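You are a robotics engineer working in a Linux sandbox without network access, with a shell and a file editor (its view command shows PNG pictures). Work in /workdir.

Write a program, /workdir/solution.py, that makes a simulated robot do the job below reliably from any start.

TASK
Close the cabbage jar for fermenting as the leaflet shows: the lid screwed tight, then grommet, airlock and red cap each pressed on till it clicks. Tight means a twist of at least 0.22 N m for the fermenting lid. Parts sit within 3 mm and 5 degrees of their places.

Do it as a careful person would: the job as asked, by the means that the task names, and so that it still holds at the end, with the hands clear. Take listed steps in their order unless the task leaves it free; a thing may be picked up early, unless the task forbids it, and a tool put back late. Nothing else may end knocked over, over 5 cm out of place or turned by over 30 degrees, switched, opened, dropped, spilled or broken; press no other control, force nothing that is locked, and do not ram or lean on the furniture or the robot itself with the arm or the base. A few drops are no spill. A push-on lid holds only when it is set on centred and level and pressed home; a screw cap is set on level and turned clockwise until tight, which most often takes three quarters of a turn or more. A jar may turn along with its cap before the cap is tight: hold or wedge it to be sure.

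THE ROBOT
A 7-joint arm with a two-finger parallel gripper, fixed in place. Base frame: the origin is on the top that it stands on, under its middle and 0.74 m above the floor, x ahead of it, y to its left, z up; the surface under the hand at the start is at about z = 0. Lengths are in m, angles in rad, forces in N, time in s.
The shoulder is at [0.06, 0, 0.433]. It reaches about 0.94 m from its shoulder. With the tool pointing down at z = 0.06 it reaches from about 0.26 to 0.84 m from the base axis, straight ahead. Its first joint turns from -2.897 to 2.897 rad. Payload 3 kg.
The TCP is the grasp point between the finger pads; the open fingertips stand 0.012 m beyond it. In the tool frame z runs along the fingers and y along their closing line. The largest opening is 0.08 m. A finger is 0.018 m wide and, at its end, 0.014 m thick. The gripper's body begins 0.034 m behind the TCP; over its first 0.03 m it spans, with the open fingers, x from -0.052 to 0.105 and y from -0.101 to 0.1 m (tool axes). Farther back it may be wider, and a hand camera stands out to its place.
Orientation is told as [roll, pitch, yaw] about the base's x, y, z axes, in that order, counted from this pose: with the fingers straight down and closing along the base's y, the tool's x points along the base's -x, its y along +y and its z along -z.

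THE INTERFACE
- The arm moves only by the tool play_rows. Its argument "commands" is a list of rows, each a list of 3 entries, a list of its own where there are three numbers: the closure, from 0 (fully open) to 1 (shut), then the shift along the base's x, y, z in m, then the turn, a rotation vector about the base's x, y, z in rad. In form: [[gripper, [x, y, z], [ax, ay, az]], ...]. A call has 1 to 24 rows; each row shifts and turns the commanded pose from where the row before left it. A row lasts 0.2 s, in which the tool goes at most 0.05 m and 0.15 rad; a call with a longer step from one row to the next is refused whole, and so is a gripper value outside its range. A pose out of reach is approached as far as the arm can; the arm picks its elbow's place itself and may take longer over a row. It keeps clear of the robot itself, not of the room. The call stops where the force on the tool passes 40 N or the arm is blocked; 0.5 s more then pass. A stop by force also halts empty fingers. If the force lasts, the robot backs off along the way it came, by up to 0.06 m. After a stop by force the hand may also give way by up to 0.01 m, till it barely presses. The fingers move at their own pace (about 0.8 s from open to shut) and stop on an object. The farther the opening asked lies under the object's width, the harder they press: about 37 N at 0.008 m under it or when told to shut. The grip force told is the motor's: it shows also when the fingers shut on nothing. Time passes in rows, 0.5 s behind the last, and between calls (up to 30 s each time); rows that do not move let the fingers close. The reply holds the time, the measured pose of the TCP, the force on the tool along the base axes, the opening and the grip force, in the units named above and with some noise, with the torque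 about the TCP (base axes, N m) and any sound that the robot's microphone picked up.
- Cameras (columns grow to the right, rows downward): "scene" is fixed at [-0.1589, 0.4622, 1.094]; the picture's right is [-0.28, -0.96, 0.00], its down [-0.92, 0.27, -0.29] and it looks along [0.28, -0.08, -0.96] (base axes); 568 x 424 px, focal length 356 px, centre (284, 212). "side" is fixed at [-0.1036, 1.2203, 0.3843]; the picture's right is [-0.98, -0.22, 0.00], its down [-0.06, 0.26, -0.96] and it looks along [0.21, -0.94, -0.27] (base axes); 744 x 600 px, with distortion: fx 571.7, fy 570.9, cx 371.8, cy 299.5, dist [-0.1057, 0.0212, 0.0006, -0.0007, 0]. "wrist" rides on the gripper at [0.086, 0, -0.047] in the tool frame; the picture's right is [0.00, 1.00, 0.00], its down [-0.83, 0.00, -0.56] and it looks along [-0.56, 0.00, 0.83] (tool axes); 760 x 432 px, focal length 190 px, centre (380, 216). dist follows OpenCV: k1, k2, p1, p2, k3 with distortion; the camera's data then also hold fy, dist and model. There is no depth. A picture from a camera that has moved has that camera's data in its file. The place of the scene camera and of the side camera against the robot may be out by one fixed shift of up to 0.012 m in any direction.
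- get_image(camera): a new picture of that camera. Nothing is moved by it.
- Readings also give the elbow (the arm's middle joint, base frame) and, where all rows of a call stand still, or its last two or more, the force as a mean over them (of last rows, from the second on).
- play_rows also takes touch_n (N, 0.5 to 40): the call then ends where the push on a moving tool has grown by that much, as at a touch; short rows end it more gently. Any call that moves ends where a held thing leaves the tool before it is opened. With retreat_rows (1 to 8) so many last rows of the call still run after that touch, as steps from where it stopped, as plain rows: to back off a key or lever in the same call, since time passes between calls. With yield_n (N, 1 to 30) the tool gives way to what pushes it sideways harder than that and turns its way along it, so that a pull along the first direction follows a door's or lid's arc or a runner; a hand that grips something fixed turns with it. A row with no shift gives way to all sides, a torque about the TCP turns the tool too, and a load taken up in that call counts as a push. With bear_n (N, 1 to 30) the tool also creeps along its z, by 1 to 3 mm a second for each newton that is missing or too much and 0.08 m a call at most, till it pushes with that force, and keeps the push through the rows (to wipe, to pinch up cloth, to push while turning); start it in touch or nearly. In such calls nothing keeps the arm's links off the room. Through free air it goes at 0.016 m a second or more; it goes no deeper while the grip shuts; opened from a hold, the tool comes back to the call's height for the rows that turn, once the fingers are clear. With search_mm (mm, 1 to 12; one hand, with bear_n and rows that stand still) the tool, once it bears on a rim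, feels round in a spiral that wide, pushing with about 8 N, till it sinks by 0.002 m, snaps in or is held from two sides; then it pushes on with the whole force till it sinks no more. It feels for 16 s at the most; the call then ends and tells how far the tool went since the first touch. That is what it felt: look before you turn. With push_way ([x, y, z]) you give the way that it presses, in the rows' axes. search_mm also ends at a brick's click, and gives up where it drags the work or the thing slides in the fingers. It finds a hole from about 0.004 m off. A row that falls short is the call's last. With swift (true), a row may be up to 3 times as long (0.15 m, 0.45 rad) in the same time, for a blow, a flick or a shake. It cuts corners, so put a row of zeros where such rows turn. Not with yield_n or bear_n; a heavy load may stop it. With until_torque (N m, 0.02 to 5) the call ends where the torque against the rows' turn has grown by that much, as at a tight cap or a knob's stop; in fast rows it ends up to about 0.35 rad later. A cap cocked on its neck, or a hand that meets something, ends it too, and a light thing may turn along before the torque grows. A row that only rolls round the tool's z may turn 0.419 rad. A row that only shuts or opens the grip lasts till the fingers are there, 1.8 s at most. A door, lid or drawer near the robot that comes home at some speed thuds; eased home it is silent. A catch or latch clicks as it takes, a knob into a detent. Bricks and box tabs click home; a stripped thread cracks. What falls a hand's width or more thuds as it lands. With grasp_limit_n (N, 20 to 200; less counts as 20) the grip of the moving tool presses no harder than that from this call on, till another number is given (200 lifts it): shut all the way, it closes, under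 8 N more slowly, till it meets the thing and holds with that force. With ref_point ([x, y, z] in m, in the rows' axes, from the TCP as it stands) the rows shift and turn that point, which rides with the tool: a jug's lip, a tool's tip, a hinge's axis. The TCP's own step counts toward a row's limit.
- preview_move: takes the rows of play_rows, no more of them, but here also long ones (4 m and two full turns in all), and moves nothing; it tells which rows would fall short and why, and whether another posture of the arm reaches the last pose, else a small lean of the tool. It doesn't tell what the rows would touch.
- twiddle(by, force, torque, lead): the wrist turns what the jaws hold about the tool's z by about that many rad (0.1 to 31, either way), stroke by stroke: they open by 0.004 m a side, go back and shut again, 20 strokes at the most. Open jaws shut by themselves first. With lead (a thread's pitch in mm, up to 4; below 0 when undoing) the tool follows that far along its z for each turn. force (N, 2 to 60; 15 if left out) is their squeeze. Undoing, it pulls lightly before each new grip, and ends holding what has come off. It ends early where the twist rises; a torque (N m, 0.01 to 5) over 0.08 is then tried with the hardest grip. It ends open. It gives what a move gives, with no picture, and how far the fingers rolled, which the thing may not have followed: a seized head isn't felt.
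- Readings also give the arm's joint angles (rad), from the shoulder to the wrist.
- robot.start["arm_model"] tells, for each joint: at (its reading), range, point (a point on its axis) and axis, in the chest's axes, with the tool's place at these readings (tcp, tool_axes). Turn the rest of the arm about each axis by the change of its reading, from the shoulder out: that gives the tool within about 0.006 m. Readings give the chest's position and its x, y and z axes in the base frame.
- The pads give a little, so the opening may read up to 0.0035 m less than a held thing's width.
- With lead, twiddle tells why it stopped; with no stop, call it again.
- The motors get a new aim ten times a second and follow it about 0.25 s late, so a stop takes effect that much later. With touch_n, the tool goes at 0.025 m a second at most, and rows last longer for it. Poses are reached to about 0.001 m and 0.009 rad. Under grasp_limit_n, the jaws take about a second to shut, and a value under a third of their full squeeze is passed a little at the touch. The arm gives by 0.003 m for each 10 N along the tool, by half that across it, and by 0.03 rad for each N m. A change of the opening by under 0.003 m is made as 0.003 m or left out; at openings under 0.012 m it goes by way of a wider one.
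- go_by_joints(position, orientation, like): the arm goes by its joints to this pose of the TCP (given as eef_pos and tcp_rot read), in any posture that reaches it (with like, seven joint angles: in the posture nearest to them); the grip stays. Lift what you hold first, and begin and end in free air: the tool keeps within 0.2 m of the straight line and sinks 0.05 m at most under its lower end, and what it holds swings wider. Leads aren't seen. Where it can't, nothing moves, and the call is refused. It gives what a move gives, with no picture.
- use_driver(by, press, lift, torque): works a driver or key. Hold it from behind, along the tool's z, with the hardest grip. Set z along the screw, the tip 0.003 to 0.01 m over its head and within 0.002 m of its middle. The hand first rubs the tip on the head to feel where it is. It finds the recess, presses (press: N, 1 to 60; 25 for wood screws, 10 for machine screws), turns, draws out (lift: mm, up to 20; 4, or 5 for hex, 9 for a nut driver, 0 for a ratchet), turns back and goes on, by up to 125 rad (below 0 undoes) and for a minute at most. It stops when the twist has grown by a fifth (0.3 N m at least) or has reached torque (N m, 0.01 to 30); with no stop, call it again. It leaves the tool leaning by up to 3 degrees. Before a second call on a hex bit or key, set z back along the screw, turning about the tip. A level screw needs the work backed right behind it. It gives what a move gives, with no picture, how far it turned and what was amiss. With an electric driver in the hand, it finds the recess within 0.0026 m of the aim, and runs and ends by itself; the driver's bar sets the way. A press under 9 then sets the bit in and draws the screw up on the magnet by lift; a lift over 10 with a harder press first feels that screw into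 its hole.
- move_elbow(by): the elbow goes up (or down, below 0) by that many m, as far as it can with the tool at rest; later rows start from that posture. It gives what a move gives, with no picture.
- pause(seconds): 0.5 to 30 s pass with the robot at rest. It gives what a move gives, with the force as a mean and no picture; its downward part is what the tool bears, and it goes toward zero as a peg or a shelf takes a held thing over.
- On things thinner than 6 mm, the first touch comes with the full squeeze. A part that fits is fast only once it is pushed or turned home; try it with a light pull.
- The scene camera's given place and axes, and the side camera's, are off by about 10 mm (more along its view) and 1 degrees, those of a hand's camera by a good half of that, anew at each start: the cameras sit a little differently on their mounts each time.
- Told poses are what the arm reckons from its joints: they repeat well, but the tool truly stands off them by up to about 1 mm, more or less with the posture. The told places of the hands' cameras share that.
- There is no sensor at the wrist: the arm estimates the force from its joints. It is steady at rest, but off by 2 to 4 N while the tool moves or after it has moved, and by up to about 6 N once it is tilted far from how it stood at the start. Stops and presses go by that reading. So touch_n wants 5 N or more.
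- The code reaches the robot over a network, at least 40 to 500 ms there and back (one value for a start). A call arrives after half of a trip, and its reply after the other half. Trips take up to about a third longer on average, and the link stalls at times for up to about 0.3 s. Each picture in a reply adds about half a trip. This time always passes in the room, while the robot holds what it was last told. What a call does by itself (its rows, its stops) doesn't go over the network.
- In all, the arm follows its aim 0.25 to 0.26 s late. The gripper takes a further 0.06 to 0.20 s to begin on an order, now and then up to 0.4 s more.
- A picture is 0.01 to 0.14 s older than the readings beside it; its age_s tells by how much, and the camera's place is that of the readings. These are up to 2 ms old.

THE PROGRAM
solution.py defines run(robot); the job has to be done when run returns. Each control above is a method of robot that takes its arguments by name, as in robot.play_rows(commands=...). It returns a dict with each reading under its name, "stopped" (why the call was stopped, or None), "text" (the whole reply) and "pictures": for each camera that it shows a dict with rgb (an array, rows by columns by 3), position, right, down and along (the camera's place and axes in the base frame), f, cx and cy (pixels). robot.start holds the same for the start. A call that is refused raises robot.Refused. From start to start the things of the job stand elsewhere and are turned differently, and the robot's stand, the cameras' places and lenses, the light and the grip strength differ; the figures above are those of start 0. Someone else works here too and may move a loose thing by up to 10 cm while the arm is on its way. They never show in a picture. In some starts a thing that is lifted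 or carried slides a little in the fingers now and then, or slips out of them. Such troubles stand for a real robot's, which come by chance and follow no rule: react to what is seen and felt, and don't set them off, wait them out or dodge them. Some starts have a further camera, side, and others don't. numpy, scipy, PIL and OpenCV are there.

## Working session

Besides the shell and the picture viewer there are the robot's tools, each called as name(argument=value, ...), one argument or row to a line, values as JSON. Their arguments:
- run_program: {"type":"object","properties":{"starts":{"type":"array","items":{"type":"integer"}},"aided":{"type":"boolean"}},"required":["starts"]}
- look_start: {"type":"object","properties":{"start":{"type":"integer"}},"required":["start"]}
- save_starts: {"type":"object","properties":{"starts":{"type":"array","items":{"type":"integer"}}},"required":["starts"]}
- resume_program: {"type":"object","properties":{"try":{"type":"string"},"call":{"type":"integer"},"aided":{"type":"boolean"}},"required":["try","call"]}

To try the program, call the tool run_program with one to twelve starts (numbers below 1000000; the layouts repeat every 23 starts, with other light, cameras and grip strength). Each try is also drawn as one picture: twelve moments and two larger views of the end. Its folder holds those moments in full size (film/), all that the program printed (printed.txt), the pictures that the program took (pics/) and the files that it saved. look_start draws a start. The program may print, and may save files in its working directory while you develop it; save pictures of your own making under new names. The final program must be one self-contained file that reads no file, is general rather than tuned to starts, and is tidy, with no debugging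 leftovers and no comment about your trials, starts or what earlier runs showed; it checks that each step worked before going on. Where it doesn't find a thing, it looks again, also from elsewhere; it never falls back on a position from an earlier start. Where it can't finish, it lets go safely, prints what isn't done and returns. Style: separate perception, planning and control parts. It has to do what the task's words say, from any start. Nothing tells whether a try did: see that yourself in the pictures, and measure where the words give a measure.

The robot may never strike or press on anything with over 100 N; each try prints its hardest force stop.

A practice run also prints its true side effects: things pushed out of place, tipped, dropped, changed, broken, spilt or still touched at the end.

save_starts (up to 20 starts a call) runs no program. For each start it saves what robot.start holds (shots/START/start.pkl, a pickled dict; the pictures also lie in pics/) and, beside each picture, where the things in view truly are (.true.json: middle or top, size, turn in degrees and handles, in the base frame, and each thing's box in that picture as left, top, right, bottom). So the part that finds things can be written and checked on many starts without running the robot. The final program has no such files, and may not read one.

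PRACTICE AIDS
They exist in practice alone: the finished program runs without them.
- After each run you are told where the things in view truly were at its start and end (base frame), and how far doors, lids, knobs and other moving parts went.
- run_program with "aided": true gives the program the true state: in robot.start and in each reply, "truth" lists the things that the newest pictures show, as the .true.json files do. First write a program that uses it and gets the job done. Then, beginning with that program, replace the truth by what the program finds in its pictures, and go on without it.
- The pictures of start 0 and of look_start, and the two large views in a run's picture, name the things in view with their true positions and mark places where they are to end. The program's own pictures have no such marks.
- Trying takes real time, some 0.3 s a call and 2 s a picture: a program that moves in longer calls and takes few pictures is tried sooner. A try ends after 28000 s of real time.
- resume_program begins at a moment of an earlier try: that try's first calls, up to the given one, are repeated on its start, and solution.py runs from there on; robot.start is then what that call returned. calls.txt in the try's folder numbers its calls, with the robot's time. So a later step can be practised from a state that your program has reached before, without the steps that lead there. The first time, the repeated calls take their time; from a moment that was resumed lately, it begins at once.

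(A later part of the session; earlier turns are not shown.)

```bash
cd /workdir; dev/mk.sh; cat src/a_geometry.py src/b1_view.py src/b2_find.py src/b3_fit.py
```

```text
2073 solution.py
"""Closes the cabbage jar as its leaflet shows.

Order of assembly: follower, weight, gasket, lid, grommet, airlock, bell, red cap.

Geometry     poses, and the shapes of the things.
Perception   finds things in the hand camera's pictures: roughly by their tint, then exactly by their edges.
Planning     chooses holds, postures and paths that keep clear of everything.
Control      moves the arm, grips, presses and twists.
The job      takes each part to the jar, checks it by sight, touch and sound, and retries what went wrong.

Poses are 4 x 4 matrices in the base frame; lengths are in metres.
"""
from contextlib import suppress
from dataclasses import dataclass, field, replace
from functools import cached_property
from itertools import pairwise, product

import cv2
import numpy as np
from scipy.spatial.transform import Rotation

# =============================================================================
# Geometry
# =============================================================================

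UP = np.array([0.0, 0.0, 1.0])
TOOL_DOWN = np.diag([-1.0, 1.0, -1.0])


def unit(v):
    v = np.asarray(v, float)
    return v / np.maximum(np.linalg.norm(v, axis=-1, keepdims=True), 1e-12)


def rotation(vector):
    return Rotation.from_rotvec(vector).as_matrix()


def rotation_vector(matrix):
    return Rotation.from_matrix(matrix).as_rotvec()


def heading(angle):
    return np.array([np.cos(angle), np.sin(angle), 0.0])


def angle_between(a, b):
    return float(np.arccos(np.clip(unit(a) @ unit(b), -1.0, 1.0)))


def turn_onto(a, b):
    """The smallest rotation that takes direction a to direction b."""
    axis = np.cross(a, b)
    if np.linalg.norm(axis) < 1e-9:
        axis = np.cross(a, [0.3, 0.8, 0.5])
    return rotation(unit(axis) * angle_between(a, b))


def pose(position=(0, 0, 0), axes=None):
    matrix = np.eye(4)
    matrix[:3, 3] = position
    if axes is not None:
        matrix[:3, :3] = axes
    return matrix


def inverse(matrix):
    return pose(-matrix[:3, :3].T @ matrix[:3, 3], matrix[:3, :3].T)


def transform(matrix, points):
    return np.asarray(points) @ matrix[:3, :3].T + matrix[:3, 3]


def shifted(matrix, shift):
    return pose(matrix[:3, 3] + shift, matrix[:3, :3])


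def spun(matrix, angle):
    """A pose turned about its own z axis."""
    return matrix @ pose(axes=rotation(UP * angle))


def pose_gap(a, b):
    """The shift and the turn, in base axes, that lead from pose a to pose b."""
    return b[:3, 3] - a[:3, 3], rotation_vector(b[:3, :3] @ a[:3, :3].T)


def tilt_of(matrix):
    return angle_between(matrix[:3, 2], UP)


def circle(radius, height, count):
    angles = np.arange(count) * 2 * np.pi / count
    return np.c_[radius * np.cos(angles), radius * np.sin(angles), np.full(count, height)]


# =============================================================================
# Perception
# =============================================================================

class Camera:
    """The hand camera: its lens, its told place on the tool and a measured correction of that."""

    def __init__(self, picture, tool):
        focal = picture["f"]
        self.lens = np.array([[focal, 0, picture["cx"] - 0.5], [0, focal, picture["cy"] - 0.5], [0, 0, 1]])
        self.told_mount = inverse(tool) @ self.told_pose(picture)
        self.correction = np.eye(4)

    @staticmethod
    def told_pose(picture):
        axes = np.array([picture["right"], picture["down"], picture["along"]]).T
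        return pose(picture["position"], Rotation.from_matrix(axes).as_matrix())

    @property
    def mount(self):
        return self.told_mount @ self.correction

    def pixels(self, points):
        """Pixels of points that are given in the camera's own axes."""
        return points[..., :2] / np.maximum(points[..., 2:], 0.005) * self.lens[0, 0] + self.lens[:2, 2]


class Grid:
    """Cells on a level plane; columns run along x and rows along y."""

    def __init__(self, middle, half_width, step):
        count = 2 * int(half_width / step) + 1
        self.step, self.size = step, (count, count)
        self.corner = np.asarray(middle, float)[:2] - step * (count // 2)
        self.x, self.y = np.meshgrid(*(self.corner[:, None] + step * np.arange(count)))

    def points(self, height):
        return np.dstack([self.x, self.y, np.full_like(self.x, height)])


class View:
    """One picture of the hand camera."""

    def __init__(self, camera, picture, opening):
        self.camera = camera
        self.opening = opening
        self.tool = camera.told_pose(picture) @ inverse(camera.told_mount)
        self.rgb = cv2.GaussianBlur(picture["rgb"].astype(np.float32), (0, 0), 0.6)
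        self.shape = self.rgb.shape[:2]

    @property
    def pose(self):
        return self.tool @ self.camera.mount

    @property
    def eye(self):
        return self.pose[:3, 3]

    def project(self, points):
        return self.camera.pixels(transform(inverse(self.pose), points))

    def unhidden(self, hulls=(), margin=2):
        """1 where the picture shows neither the gripper nor one of the given convex bodies."""
        boxes = [((-0.02, -0.3, -0.08), (0.023, 0.3, -0.0335))]
        for side in (-1, 1):
            for half, inner, outer, low, high in FINGER_BOXES:
                faces = side * (self.opening / 2 + np.array([inner, outer]))
                boxes.append(((-half, faces[0], low), (half, faces[1], high)))
        mask = np.ones(self.shape, np.uint8)
        for corners in [transform(self.tool, box_corners(box)) for box in boxes] + list(hulls):
            cv2.fillConvexPoly(mask, cv2.convexHull(self._outline(corners)), 0)
        return cv2.erode(mask, np.ones((2 * margin + 1,) * 2), borderValue=0).astype(np.float32)

    def _outline(self, corners):
        """Pixels that span the part of a convex body that lies before the camera."""
        local = transform(inverse(self.pose), corners)
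        before, behind = local[local[:, 2] > 0.01], local[local[:, 2] <= 0.01]
        share = (before[:, None, 2:] - 0.01) / (before[:, None, 2:] - behind[:, 2:])
        cuts = (before[:, None] + share * (behind - before[:, None])).reshape(-1, 3)
        pixels = self.camera.pixels(np.vstack([before, cuts]))
        return pixels.round().astype(np.int32) if len(pixels) else np.full((1, 2), -9, np.int32)

    @cached_property
    def beside_gripper(self):
        return self.unhidden()

    @cached_property
    def tints(self):
        """Brightness, redness and blueness of each pixel, as logarithms against the wood around it."""
        colours = np.log(self.rgb + 12) @ np.array([[1 / 3, 1, 0], [1 / 3, -1, -1], [1 / 3, 0, 1]], np.float32)
        small = colours[::6, ::6]
        wood = self.beside_gripper[::6, ::6] * (small[..., 1] > small[..., 2] + 0.15)
        usual = np.median(small[wood > 0] if wood.any() else small.reshape(-1, 3), axis=0)
        weight = wood * np.exp(-(((small - usual) / (0.45, 0.12, 0.16)) ** 2).sum(-1)).astype(np.float32)
        sums = cv2.GaussianBlur(np.dstack([(small - usual) * weight[..., None], weight]), (0, 0), 7)
        return colours - cv2.resize(usual + sums[..., :3] / (sums[..., 3:] + 0.02), self.shape[::-1])

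    def likeness(self, tints):
        """How much of each pixel, from 0 to 1, could be a thing with one of these tints."""
        scale = np.array([0.25, 0.07, 0.05], np.float32)
        seen, likeness = self.tints / scale, np.zeros(self.shape, np.float32)
        for wanted in np.array(tints, np.float32) / scale:
            strength = np.linalg.norm(wanted)
            share = np.clip(seen @ wanted / strength ** 2, 0, 1.5)
            astray = np.linalg.norm(seen - share[..., None] * wanted, axis=-1) / (1 + 0.25 * share * strength)
            likeness = np.maximum(likeness, np.minimum(share / 0.8, 1) * np.exp(-astray ** 2 / 2))
        return likeness

    def from_above(self, image, grid, height):
        """The image as it falls on a level plane, sampled on a grid."""
        plane = np.array([[grid.step, 0, grid.corner[0]], [0, grid.step, grid.corner[1]], [0, 0, height], [0, 0, 1]])
        homography = self.camera.lens @ (inverse(self.pose) @ plane)[:3]
        return cv2.warpPerspective(image, homography, grid.size, flags=cv2.INTER_LINEAR | cv2.WARP_INVERSE_MAP)

    def steepness(self, grid, height):
        """A weight for each cell: high right under the camera, zero behind it."""
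        rays = grid.points(height) - self.eye
        return (rays @ self.pose[:3, 2] > 0.02) * (rays[..., 2] ** 2 / (rays ** 2).sum(-1)) ** 2


# How a thing looks: its tints against the wood, and the heights of its own at which they show best.
LOOKS = {
    "leaflet": ([(0.50, -0.18, 0.17)], (-0.02, 0.02, 0.09, 0.17, 0.245, 0.285)),
    "jar": ([(0.47, -0.21, -0.05)], (0.090,)),
    "lid": ([(-0.05, -0.56, 0.00)], (0.020,)),
    "follower": ([(0.63, -0.19, 0.21)], (0.004,)),
    "cap": ([(-0.12, 0.73, 0.17)], (0.010,)),
    "bell": ([(0.10, -0.56, 0.46)], (0.015, 0.032)),
    "gasket": ([(0.02, 0.28, -0.15)], (0.003,)),
    "rest": ([(0.34, -0.04, -0.04)], (0.003, 0.014)),
    "block": ([(0.34, -0.03, -0.06)], (0.022,)),
    "weight": ([(-0.14, 0.03, 0.09), (-0.36, 0.14, -0.02)], (0.012,)),
    "airlock": ([(0.55, -0.23, 0.23)], (0.030, 0.060)),
    "grommet": ([(-0.90, -0.17, 0.20)], (0.015,)),
}
STANDS_ON = {("rest", "gasket"), ("gasket", "rest"), ("airlock", "block")}


def hull_of(thing):
    """Points that span a thing."""
    if thing.name in TUBES:
        points = [circle(outer, z, 16) for _, outer, bottom, top in TUBES[thing.name] for z in (bottom, top)]
    elif thing.name == "leaflet":
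        points = [leaflet_face(), box_corners(BOXES["leaflet"][0]) * (1, 1, 0)]
    else:
        points = [box_corners(box) for box in BOXES[thing.name]]
    return transform(thing.pose, np.vstack(points))


def lying(name, direction):
    """The pose of a round part that lies on the table with its middle over the origin."""
    axes = rotation(UP * direction) @ rotation([0, np.pi / 2, 0])
    return pose(UP * radius_of(name) - axes[:, 2] * length_of(name) / 2, axes)


def evidence(views, name, grid, heights, hulls):
    """For each height, how much the views agree that the thing's tint fills each cell."""
    totals, weights = np.zeros((2, len(heights)) + grid.x.shape, np.float32)
    for view in views:
        unhidden = view.unhidden(hulls)
        image = np.dstack([view.likeness(LOOKS[name][0]) * unhidden, unhidden])
        for total, weight, height in zip(totals, weights, heights):
            seen = view.from_above(image, grid, height) * view.steepness(grid, height)[..., None]
            total += seen[..., 0]
            weight += seen[..., 1]
    return totals / (weights + 0.03)


def shows_blue(views, point):
    """Whether the views show the bell's blue at a point, rather than the grey of the airlock's cup."""
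    tints = np.vstack([sample(view.tints, view.project(point + circle(0.004, 0, 8))[None])[0] for view in views])
    return np.mean(tints[:, 2] - tints[:, 1]) > 0.85


def cross_sections(thing, points, step):
    """Which points lie in a thing and which just around it; the leaflet counts as its flat face."""
    if thing.name == "leaflet":
        local, (foot, _, corner, ridge) = transform(inverse(thing.pose), points), leaflet_face()
        on_plane = np.abs((local - foot) @ unit(np.cross([1, 0, 0], ridge - foot))) < step
        beyond = np.max([np.abs(local[..., 0]) - corner[0], -local[..., 2], local[..., 2] - corner[2]], axis=0)
        return on_plane & (beyond < 0), on_plane & (beyond > 0) & (beyond < 0.04)
    distance = thing_distance(points, thing)
    return distance < step / 4, (distance > 0.004) & (distance < 0.004 + max(0.010, 3 * step))


def locate(views, name, stances, grid, others, count=1):
    """The best places for a thing in one of the given stances, each with a score up to 1.

    A place scores where the thing's tint fills its cross section and ends around it.
    """
    upright = stances[0][2, 2] > 0.5
    heights = stances[0][2, 3] + np.array(LOOKS[name][1] if upright else [0.0])
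    hulls = [hull_of(other) for other in others] + [box_corners(box) for box in STAND_BOXES]
    layers = evidence(views, name, grid, heights, hulls)
    extent = max(np.hypot(*hull_of(Thing(name, stance))[:, :2].T).max() for stance in stances)
    window = Grid((0, 0), extent + 0.004 + max(0.010, 4 * grid.step), grid.step)
    best, best_stance = np.zeros(grid.x.shape), np.zeros(grid.x.shape, int)
    for number, stance in enumerate(stances):
        inside, around = cross_sections(Thing(name, stance), np.array([window.points(h) for h in heights]), grid.step)
        kernels = inside / inside.sum() - around / around.sum()
        scores = sum(cv2.filter2D(layer, -1, kernel) for layer, kernel in zip(layers, kernels))
        if name == "leaflet":
            scores *= grid.points(0) @ stance[:3, 1] > 0.3
        best_stance[scores > best] = number
        best = np.maximum(best, scores)
    best *= (np.hypot(grid.x, grid.y) < FARTHEST) & (stand_distance(grid.points(0.05)) > 0.01)
    places = []
    for _ in range(count):
        cell = np.unravel_index(np.argmax(best), best.shape)
        places.append((Thing(name, shifted(stances[best_stance[cell]], grid.points(0)[cell])), float(best[cell])))
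        best *= np.hypot(grid.x - grid.x[cell], grid.y - grid.y[cell]) > extent
    return places
NO_FREEDOM = np.zeros((0, 6))
SLIDING = np.diag([0.01, 0.01, 0, 0, 0, 0])[:2]
SLIDING_AND_SINKING = np.diag([0.01, 0.01, 0.003, 0, 0, 0])[:3]
SLIDING_AND_TURNING = np.diag([0.01, 0.01, 0, 0, 0, 0.15])[[0, 1, 5]]
LEANING = np.diag([0.01, 0.01, 0.002, 0.08, 0.08, 0.08])
TUMBLING = np.diag([0.01, 0.01, 0.01, 0.3, 0.3, 0.3])
MOUNT_FREEDOM = np.diag([0.006] * 3 + [0.012] * 3)


def sample(image, pixels):
    return cv2.remap(image, pixels.astype(np.float32), None, cv2.INTER_CUBIC if image.ndim == 3 else cv2.INTER_NEAREST)


def edges_of(name, eye, spacing):
    """Points on a thing's edges and outline as seen from an eye, with their directions, in its own axes."""
    points, directions, segments = [], [], []
    for inner, outer, bottom, top in TUBES.get(name, ()):
        for radius in filter(None, (inner, outer)):
            for height in (bottom, top):
                points.append(circle(radius, height, int(np.clip(2 * np.pi * radius / spacing, 10, 60))))
                directions.append(unit(np.cross(UP, points[-1])))
        for side in (-1, 1):
            angle = np.arctan2(eye[1], eye[0]) + side * np.arccos(min(outer / np.hypot(*eye[:2]), 1))
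            segments.append([outer * heading(angle) + UP * height for height in (bottom, top)])
    if name == "leaflet":
        segments = list(zip(leaflet_face(), np.roll(leaflet_face(), 1, axis=0)))
    for box in BOXES.get(name, ()) if name != "leaflet" else ():
        corners = box_corners(box)
        segments += [(a, b) for i, a in enumerate(corners) for b in corners[:i] if np.count_nonzero(a - b) == 1]
    for a, b in segments:
        count = int(min(np.linalg.norm(b - a) / spacing, 16))
        points.append(a + np.outer((np.arange(count) + 0.5) / max(count, 1), b - a))
        directions.append(np.tile(unit(b - a), (count, 1)))
    return np.vstack(points), np.vstack(directions)


def in_sight(points, eye, things):
    """Which points no thing hides from the eye."""
    rays = points[:, None] + unit(eye - points)[:, None] * np.geomspace(0.0015, 0.3, 26)[:, None]
    rays = np.where(np.linalg.norm(rays - points[:, None], axis=-1, keepdims=True)
                    < np.linalg.norm(eye - points, axis=-1)[:, None, None], rays, eye)
    distances = [stand_distance(rays)] + [thing_distance(rays, replace(thing, doubt=0)) for thing in things]
    return np.min(distances, axis=(0, 2)) > -0.0002


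@dataclass
class Match:
    """Edge points of a thing, in its own axes, and the lines on which one picture shows them."""
    view: View
    points: np.ndarray
    normals: np.ndarray
    offsets: np.ndarray
    weights: np.ndarray
    tolerances: np.ndarray

    def misses(self, thing_pose):
        return (self.view.project(transform(thing_pose, self.points)) * self.normals).sum(1) - self.offsets


def match_edges(view, thing, others, reach):
    """Looks across each visible edge of a thing for the nearest strong change of colour."""
    pixel_size = np.linalg.norm(view.eye - thing.middle) / view.camera.lens[0, 0]
    eye = np.linalg.solve(thing.squash, transform(inverse(thing.pose), view.eye))
    points, directions = edges_of(thing.name, eye, 2.5 * pixel_size)
    unsquashed = transform(thing.pose, points)
    points, directions = points @ thing.squash, directions @ thing.squash
    placed = transform(thing.pose, points)
    pixels = view.project(placed)
    along = unit(view.project(transform(thing.pose, points + 1e-4 * directions)) - pixels)
    depths = (placed - view.eye) @ view.pose[:3, 2]
    keep = (sample(view.beside_gripper, pixels[None])[0] > 0) & (depths > 0.02)
    keep[keep] = in_sight(unsquashed[keep], view.eye, [thing, *others])
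    if keep.sum() < 8:
        return None
    points, pixels, along = points[keep], pixels[keep], along[keep]
    normals = along[:, ::-1] * (1, -1)
    spread = float(np.clip(reach / pixel_size, 0.9, 9))
    steps = 0.5 * np.arange(-int(5 * spread) - 3, int(5 * spread) + 4)
    line = pixels[:, None] + steps[:, None] * normals[:, None]
    colours = np.mean([sample(view.rgb, line + aside * along[:, None]) for aside in (-1, 0, 1)], axis=0)
    change = np.gradient(colours, axis=1) / (colours.mean((1, 2), keepdims=True) + 30)
    change = np.linalg.norm(change - 0.5 * change.mean(2, keepdims=True), axis=2)
    before, middle, after = change[:, :-2], change[:, 1:-1], change[:, 2:]
    appeal = (middle >= np.maximum(before, after)) * middle * np.exp(-(steps[1:-1] / spread) ** 2 / 2)
    best = np.arange(len(points)), appeal.argmax(1)
    bend = np.minimum((before - 2 * middle + after)[best], -1e-6)
    found = steps[1:-1][best[1]] + 0.25 * (before - after)[best] / bend
    weights = (appeal[best] > 0) * middle[best] ** 2 / (middle[best] ** 2 + 0.03 ** 2)
    offsets = (pixels * normals).sum(1) + np.where(weights > 0, found, 0)
    tolerances = np.maximum(0.0005 * view.camera.lens[0, 0] / depths[keep], 1)
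    return Match(view, points, normals, offsets, weights, tolerances)


def turned_about(thing, point, turn):
    return replace(thing, pose=pose(point, turn) @ pose(-point) @ thing.pose)


def nudged(thing, nudge):
    """A thing shifted and turned about its middle; a nudge is a shift and a rotation vector."""
    motion = pose(thing.middle + nudge[:3], rotation(nudge[3:])) @ pose(-thing.middle)
    return replace(thing, pose=motion @ thing.pose)


def fit(views, things, freedom, others=(), reach=0.005, jointly=False, camera_freedom=NO_FREEDOM):
    """Moves things, and the camera on its mount, until their edges lie on those in the pictures.

    A freedom has one row for each way of moving: a nudge of the size that may be expected.
    Returns the things and, for each, the share of its edges that the pictures confirm (NaN if it is hidden).
    """
    camera, first_correction = views[0].camera, views[0].camera.correction
    split = len(freedom) * (1 if jointly else len(things))

    def apply(amounts):
        nudge = amounts[split:] @ camera_freedom
        camera.correction = first_correction @ pose(nudge[:3], rotation(nudge[3:]))
        rows = np.resize(amounts[:split], (len(things), len(freedom)))
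        return [nudged(thing, row @ freedom) for thing, row in zip(things, rows)]

    def misses(amounts):
        return np.concatenate([match.misses(moved[i].pose) for moved in [apply(amounts)] for i, match in matches])

    amounts = np.zeros(split + len(camera_freedom))
    for spread in np.geomspace(reach, 0.0004, 7):
        moved = apply(amounts)
        matches = [(i, match_edges(view, thing, [*others, *moved[:i], *moved[i + 1:]], spread))
                   for i, thing in enumerate(moved) for view in views]
        matches = [(i, match) for i, match in matches if match]
        if not matches:
            return list(things), np.full(len(things), np.nan)
        trust = np.concatenate([match.weights * min(1, 25 / len(match.weights)) for _, match in matches])
        slopes = np.array([misses(amounts + step) for step in 0.01 * np.eye(len(amounts))])
        miss = misses(amounts)
        slopes, step = (slopes - miss) / 0.01, 0 * amounts
        for _ in range(6):
            left = miss + step @ slopes
            scale = max(0.4, np.median(np.abs(left)))
            weighted = slopes * trust / (scale ** 2 + left ** 2 / 2) / (1 + (left / scale / 3) ** 2)
            step = -np.linalg.solve(weighted @ slopes.T + np.eye(len(amounts)), weighted @ miss + amounts)
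        amounts = amounts + step
    moved = apply(amounts)
    confirmed, counts = np.zeros((2, len(things)))
    for i, match in matches:
        confirmed[i] += match.weights @ (np.abs(match.misses(moved[i].pose)) < match.tolerances)
        counts[i] += len(match.weights)
    return moved, confirmed / np.where(counts > 0, counts + 1, np.nan)
```

```bash
cd /workdir; cat src/b4_scene.py src/c_kin.py
```

```text
WHOLE_TABLE = Grid((0.4, 0), 0.95, 0.004)


def stances_of(name):
    """The ways in which a thing may rest on the table: lists of poses, each with its freedom."""
    if name in BOXES:
        angles = np.radians(np.arange(0, 360 if name == "leaflet" else 180, 5))
        return [([pose(axes=rotation(UP * angle)) for angle in angles], SLIDING_AND_TURNING)]
    on_side = [lying(name, angle) for angle in np.radians(np.arange(0, 360, 10))], SLIDING_AND_TURNING
    standing = [pose()], SLIDING
    return {"airlock": [on_side, ([pose(UP * BLOCK_HOLE_FLOOR)], LEANING)],
            "gasket": [([pose(UP * REST_HEIGHT)], SLIDING), standing]}.get(name, [standing])


def freedom_at_rest(thing):
    steepness = abs(thing.axis[2])
    return SLIDING if steepness > 0.9999 else SLIDING_AND_TURNING if steepness < 0.01 else LEANING / 2


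def freedom_in_hand(tool, load):
    """A held part may sink between the pads and swing about their closing line; the gasket may also droop.

    The outlines of cap and bell tell too little of a small swing to measure it.
    """
    across, closing, along = tool[:3, :3].T
    turns = [0.06 * closing] * (load.name not in HOLLOW) + [0.1 * across] * (load.name == "gasket")
    rows = [np.r_[shift, 0, 0, 0] for shift in (0.001 * across, 0.0006 * closing, 0.002 * along, 0.004 * UP)]
    return np.array(rows + [np.r_[np.cross(turn, load.middle - tool[:3, 3]), turn] for turn in turns])


def as_gripped(load, tool, opening):
    """A held part as it looks: jaws on its flange make the rubber grommet narrower along their closing line."""
    closing = unit(tool[:3, 1] @ load.pose[:3, :3] * (1, 1, 0))
    narrowing = max(1 - opening / 0.0235, 0) if load.name == "grommet" and tool[:3, 2] @ load.axis < 0 else 0
    return replace(load, squash=np.eye(3) - narrowing * np.outer(closing, closing))


def squared_up(load, tool):
    """A gripped part as the closing pads leave it: if it lay askew to them, they turn it on the table."""
    if not 0.1 < abs(load.axis @ tool[:3, 1]) < 0.8:
        return load
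    closing = unit(tool[:3, 1] * (1, 1, 0))
    return turned_about(load, tool[:3, 3], turn_onto(load.axis, load.axis - closing * (load.axis @ closing)))


def rivals_in_hand(tool, load):
    """Poses into which a held part may have swung or slid."""
    across, closing, _ = tool[:3, :3].T
    turns = [angle * closing for angle in (-0.4, -0.2, 0.2, 0.4)]
    slides = [-0.009 * UP]
    if load.name == "gasket":
        turns += [angle * across for angle in (-0.5, -0.35, -0.2, 0.2, 0.35, 0.5)]
    elif not stands_upright(load):
        slides += [way * load.axis for way in (-0.018, -0.009, 0.009, 0.018)]
    return ([turned_about(load, tool[:3, 3], rotation(turn)) for turn in turns]
            + [replace(load, pose=shifted(load.pose, slide)) for slide in slides])


def end_for_end(thing):
    """A round part turned over, with its top section where that was."""
    _, _, bottom, top = TUBES[thing.name][-1]
    return replace(thing, pose=thing.pose @ pose(UP * (bottom + top), rotation([0, np.pi, 0])))


def rivals_of(thing):
    """Starting poses for a fit: the given one, and those that are easily taken for it."""
    if thing.name == "jar":
        steps = np.vstack([circle(0.011 * ring, 0, 6 * ring) for ring in (1, 2, 3)])
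        return [thing] + [replace(thing, pose=shifted(thing.pose, step)) for step in steps]
    if thing.name == "airlock" and tilt_of(thing.pose) > 1:
        return [thing, end_for_end(thing)]
    return [thing]


def facing(view, thing):
    """How squarely a view looks at a round part's top end: 1 from over it, 0 edge on, -1 from under it."""
    return unit(view.eye - transform(thing.pose, UP * length_of(thing.name))) @ thing.axis


def is_measurable(view, thing, others):
    """Whether other things leave enough of a thing in sight; small flat parts must not be seen edge on."""
    edge_on = thing.name in ("grommet", "cap") and abs(facing(view, thing)) < 0.2
    return in_sight(hull_of(thing), view.eye, others).mean() >= 0.5 and not edge_on


def tint_shown(views, thing, others):
    """How much of a round part's tint the views show where each of its sections should be."""
    likenesses, shares = [view.likeness(LOOKS[thing.name][0]) for view in views], []
    for inner, outer, bottom, top in TUBES[thing.name]:
        points, seen = transform(thing.pose, circle((inner + outer) / 2, (bottom + top) / 2, 36)), []
        for view, likeness in zip(views, likenesses):
            pixels = view.project(points)[None]
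            keep = (sample(view.beside_gripper, pixels)[0] > 0) & in_sight(points, view.eye, others)
            seen.extend(sample(likeness, pixels)[0][keep])
        shares.append(np.mean(seen) if seen else 0.5)
    return float(np.mean(shares))


def best_fit(views, starts, freedom, others, reach, favour=0.06):
    """Of several fits the one whose edges and tint agree best, and how well its edges are confirmed.

    The first start is the likeliest, so another has to beat it by the favour.
    """
    fits = []
    for start in starts:
        (thing,), (confirmed,) = fit(views, [start], freedom, others, reach)
        confirmed = float(np.nan_to_num(confirmed))
        tint = tint_shown(views, thing, others) if len(starts) > 1 and thing.name != "jar" else 0
        sunk = max(-hull_of(thing)[:, 2].min() - 0.003, 0)
        fits.append((confirmed + tint - 50 * sunk + favour * (not fits), thing, confirmed))
    return max(fits, key=lambda entry: entry[0])[1:]


def find(views, name, grid, others, stances=None):
    """The likeliest pose of a thing within a grid, or None if nothing there looks like it."""
    others = [other for other in others if other.name != "wall"]
    covers = [other for other in others if (name, other.name) not in STANDS_ON]
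    found, reach = [], max(0.006, 3 * grid.step - 0.004)
    least = 0.27 if name == "jar" else 0.35  # glass shows faint edges
    for poses, freedom in stances or stances_of(name):
        places = locate(views, name, poses, grid, covers, count=3)
        for thing, score in places:
            if score > max(0.15, 0.6 * places[0][1]):
                thing, confirmed = best_fit(views, rivals_of(thing), freedom, others, reach, favour=0)
                found += [(score + confirmed, thing)] * bool(confirmed > least)
    return max(found, key=lambda entry: entry[0])[1] if found else None


def find_near(views, expected, others):
    """A part that is on the jar about where it is expected, perhaps askew or too high, or None."""
    if expected.name == "bell":
        top = expected.foot + UP * length_of("bell")
        if not shows_blue(views, top + UP * 0.022):
            return expected if shows_blue(views, top + UP * 0.002) else None
        expected = nudged(expected, np.r_[UP * 0.028, 0, 0, 0])
    thing, confirmed = best_fit(views, [expected], LEANING / 2, others, 0.005)
    if confirmed < 0.55 or (expected.name == "gasket" and tint_shown(views, thing, others) < 0.6):
        starts = [thing] + [nudged(expected, np.r_[UP * higher, 0, 0, 0]) for higher in (0.008, 0.016)]
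        starts += [nudged(expected, np.r_[UP * 0.012, lean]) for lean in circle(0.2, 0, 6)]
        thing, confirmed = best_fit(views, starts, LEANING * 1.5, others, 0.010)
    tint = tint_shown(views, thing, [])
    return thing if tint > 0.15 and confirmed + 0.2 * tint > 0.38 else None


def unevenness(view, thing):
    """How much the light varies from the middle of a part's top end outward: hardly at all if that end is closed."""
    rings = [circle(share * radius_of(thing.name), length_of(thing.name), 24) for share in np.linspace(0.2, 0.7, 11)]
    light = np.log(sample(view.rgb, view.project(transform(thing.pose, rings))).max(2) + 12)
    return np.median(np.ptp(light, axis=0))


def right_way_round(views, thing):
    """A cap or bell, whose two ends have the same outline, with its closed end as its top."""
    seen = max(thing, end_for_end(thing), key=lambda choice: max(facing(view, choice) for view in views))
    is_open = any(unevenness(view, seen) > 0.13 for view in views if facing(view, seen) > 0.6)
    return end_for_end(seen) if is_open else seen


def landings_of(name):
    """Lists of poses about which a part may have come to rest: on the table, or on top of other things."""
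    stances = stances_of(name)[0][0] if name == "airlock" else [pose()]
    landings = [[shifted(stance, UP * lift) for stance in stances] for lift in (0, 0.012, 0.024, 0.036, 0.155, 0.170)]
    return landings + [[pose(UP * BLOCK_HOLE_FLOOR)]] * (name == "airlock")


def tumbles_of(thing):
    """Starting poses for a fit that cover all the ways in which a part may have landed."""
    if thing.name == "airlock":
        return rivals_of(thing) + [nudged(thing, np.r_[0, 0, 0, turn]) for turn in circle(0.4, 0, 4)]
    tilts = (0.4, 0.8) if radius_of(thing.name) > 0.04 else (0.5, 1.1, 1.6, 2.1, np.pi)
    turns = [turn for tilt in tilts for turn in circle(tilt, 0, 1 + int(7.5 * np.sin(tilt)))]
    return [thing] + [nudged(thing, np.r_[0, 0, 0, turn]) for turn in turns]


def levelled(views, thing, confirmed, others):
    """A fitted part as it would stand or lie flat on the table, unless that suits the views clearly less."""
    axis = max((UP, -UP, unit(thing.axis * (1, 1, 0))), key=lambda axis: axis @ thing.axis)
    flat = nudged(thing, np.r_[0, 0, 0, rotation_vector(turn_onto(thing.axis, axis))])
    height = radius_of(thing.name) if axis[2] == 0 else length_of(thing.name) / 2
    flat = nudged(flat, np.r_[0, 0, height - flat.middle[2], 0, 0, 0])
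    (flat,), (flat_confirmed,) = fit(views, [flat], freedom_at_rest(flat), others, 0.004)
    return flat if flat_confirmed > confirmed - 0.08 and abs(height - thing.middle[2]) < 0.005 else thing


def find_fallen(views, name, grid, others):
    """A part in any pose, on the table or on top of other things, or None."""
    others = [other for other in others if other.name not in (name, "wall")]
    covers = [other for other in others if other.name == "leaflet"]
    places = [place for stances in landings_of(name) for place in locate(views, name, stances, grid, covers, 2)]
    places.sort(key=lambda place: -place[1])
    tried = []
    for rough, score in places:
        alike = [other for other in tried if stands_upright(other) == stands_upright(rough)]
        if score > max(0.15, 0.5 * places[0][1]) and all(distance_aside(rough, other) > 0.03 for other in alike):
            tried.append(rough)
            thing, confirmed = best_fit(views, tumbles_of(rough), TUMBLING, others, 0.008, favour=0.03)
            if confirmed > 0.35 and confirmed + score + tint_shown(views, thing, others) > 1.7:
                return levelled(views, thing, confirmed, others)
    return None


def calibrate(views):
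    """Corrects the camera's mount so that all views agree on the plainest parts; tells if they do."""
    (jar, _), = locate(views, "jar", [pose()], WHOLE_TABLE, [])
    located = [locate(views, name, [pose()], WHOLE_TABLE, [jar])[0] for name in ("lid", "follower", "cap", "bell")]
    marks = [thing for thing, score in located if score > 0.3]
    for reach in (0.012, 0.003) if marks else ():
        marks, confirmed = fit(views, marks, SLIDING, [jar], reach, camera_freedom=MOUNT_FREEDOM)
    return bool(marks) and (confirmed > 0.45).sum() >= 2


def sketch_table(views):
    """Rough places of the plainest things, enough to know where to look and what to keep clear of."""
    things = {}
    for name in ("leaflet", "jar", "lid", "follower", "cap", "gasket"):
        (thing, score), = locate(views, name, stances_of(name)[0][0], Grid((0.4, 0), 0.95, 0.008), [])
        if score > 0.25:
            things[name] = replace(thing, doubt=0.02)
    if "leaflet" in things:
        things["wall"] = Thing("wall", things["leaflet"].pose)
    return things


def read_table(views):
    """Everything that the views show of the job, by name."""
    things = {}
    for name in LOOKS:
        if name == "leaflet":
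            grid = Grid((0.4, 0), 0.95, 0.01)
        elif name == "rest" and "gasket" in things:
            grid = Grid(things["gasket"].foot, 0.11, 0.004)
        else:
            grid = WHOLE_TABLE
        thing = find(views, name, grid, things.values())
        if thing:
            things[name] = thing
    if "leaflet" in things:
        things["wall"] = Thing("wall", things["leaflet"].pose)
    return things


# =============================================================================
# Planning
# =============================================================================

class Kinematics:
    """The arm's chain of joints and a cover of spheres for its links."""

    MARGINS = np.array([0.045, 0.045, 0.045, 0.015, 0.045, 0.045, 0.045])  # kept from the joints' limits

    def __init__(self, start):
        model = start["arm_model"]
        chest = pose(start["chest position"], Rotation.from_matrix(np.array(start["chest axes"]).T).as_matrix())
        self.reference = np.array(model["at"])
        self.low, self.high = np.array(model["range"]).T
        self.points = transform(chest, model["point"])
        self.axes = unit(np.array(model["axis"]) @ chest[:3, :3].T)
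        self.tool = chest @ pose(model["tcp"], Rotation.from_matrix(np.array(model["tool_axes"]).T).as_matrix())
        self.shoulder = self.points[0]
        self.cross = np.array([np.cross(np.eye(3), axis) for axis in self.axes])
        self.cover = self._cover_links()

    def _cover_links(self):
        """Spheres (link, centre, radius) around elbow, forearm and wrist."""
        elbow, wrist, tcp = self.points[3], self.points[4], self.tool[:3, 3]
        across_elbow, forearm, across_wrist, along_tool = self.axes[3:]
        spheres = [(3, elbow + s * across_elbow, 0.065) for s in (-0.05, 0.05)]
        spheres += [(4, wrist - s * forearm, 0.062) for s in (0.22, 0.28, 0.34)]
        spheres += [(4, wrist - s * forearm + 0.08 * across_wrist, 0.048) for s in (0, 0.05, 0.10, 0.15)]
        spheres += [(5, wrist + s * across_wrist, 0.055) for s in (0, 0.04)]
        spheres += [(5, tcp - s * along_tool, 0.052) for s in (0.17, 0.21, 0.25)]
        links, centres, radii = zip(*spheres)
        return np.array(links), np.array(centres), np.array(radii)

    def links(self, joints):
        """For each row of joint angles, how each link has moved from the reference posture."""
        change = np.atleast_2d(joints) - self.reference
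        sine, versine = np.sin(change)[..., None, None], 1 - np.cos(change)[..., None, None]
        steps = np.tile(np.eye(4), change.shape + (1, 1))
        steps[..., :3, :3] += sine * self.cross + versine * (self.cross @ self.cross)
        steps[..., :3, 3] = self.points - np.einsum("njab,jb->nja", steps[..., :3, :3], self.points)
        for joint in range(1, 7):
            steps[:, joint] = steps[:, joint - 1] @ steps[:, joint]
        return steps

    def forward(self, joints):
        return self.links(joints)[:, 6] @ self.tool

    def link_spheres(self, joints):
        index, centres, radii = self.cover
        moved = self.links(joints)[:, index]
        return np.einsum("nsab,sb->nsa", moved[..., :3, :3], centres) + moved[..., :3, 3], radii

    def solve(self, goals, seeds, rounds=40, settle=0.0, upright=True):
        """Joint angles for many tool poses at once, and how far each one misses (m).

        With settle, the arm's spare freedom keeps it off its limits and, if upright, its elbow up.
        """
        goals = np.reshape(goals, (-1, 4, 4))
        low, high = self.low + self.MARGINS, self.high - self.MARGINS
        joints = np.clip(np.broadcast_to(seeds, (len(goals), 7)), low, high)
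        for round_ in range(rounds + 1):
            links = self.links(joints)
            tools = links[:, 6] @ self.tool
            turn = rotation_vector(goals[:, :3, :3] @ tools[:, :3, :3].transpose(0, 2, 1))
            error = np.c_[goals[:, :3, 3] - tools[:, :3, 3], 0.25 * turn]
            miss = np.linalg.norm(error, axis=1)
            if round_ == rounds or (not settle and miss.max() < 1e-5):
                return joints, miss
            axes = np.einsum("njab,jb->nja", links[..., :3, :3], self.axes)
            points = np.einsum("njab,jb->nja", links[..., :3, :3], self.points) + links[..., :3, 3]
            jacobian = np.concatenate([np.cross(axes, tools[:, None, :3, 3] - points), 0.25 * axes], 2)
            wish = np.zeros_like(joints)
            if settle and round_ < rounds - 6:
                if upright:
                    wish[:, 2] = -joints[:, 2]
                    wish[:, 4] = -0.2 * joints[:, 4]
                wish += 3 * (np.maximum(low + 0.25 - joints, 0) - np.maximum(joints - high + 0.25, 0))
                wish *= settle
            step = self._step(jacobian, error, wish, miss)
            free = ~(((joints <= low) & (step < 0)) | ((joints >= high) & (step > 0)))
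            if not free.all():
                step = self._step(jacobian * free[..., None], error, wish * free, miss)
            step *= np.minimum(1, 0.4 / np.maximum(np.abs(step).max(1, keepdims=True), 1e-9))
            joints = np.clip(joints + step, low, high)

    @staticmethod
    def _step(jacobian, error, wish, miss):
        damping = (1e-5 + 0.03 * miss)[:, None, None] * np.eye(6)
        rest = error - np.einsum("nje,nj->ne", jacobian, wish)
        weights = np.linalg.solve(jacobian.transpose(0, 2, 1) @ jacobian + damping, rest[..., None])
        return wish + (jacobian @ weights)[..., 0]

    def natural(self, goals):
        """Elbow-up joint angles for many tool poses, and how far each one misses."""
        goals = np.reshape(goals, (-1, 4, 4))
        wrists = goals[:, :3, 3] - 0.2 * goals[:, :3, 2] - self.shoulder
        seeds = np.tile([0.0, 0.3, 0.0, 2.1, 0.0, 0.74, 0.0], (len(goals), 1))
        seeds[:, 0] = np.arctan2(wrists[:, 1], wrists[:, 0])
        seeded = self.forward(seeds)
        for seed, start, goal in zip(seeds, seeded, goals):
            left = (turn_onto(start[:3, 2], goal[:3, 2]) @ start[:3, :3]).T @ goal[:3, :3]
            middle = (self.low[6] + self.high[6]) / 2
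            seed[6] = middle + (np.arctan2(left[1, 0], left[0, 0]) - middle + np.pi) % (2 * np.pi) - np.pi
        return self.solve(goals, seeds, settle=0.3)

    def slack(self, joints):
        """How far the joint nearest to a limit is from it."""
        return np.minimum(joints - self.low, self.high - joints).min(-1)
```

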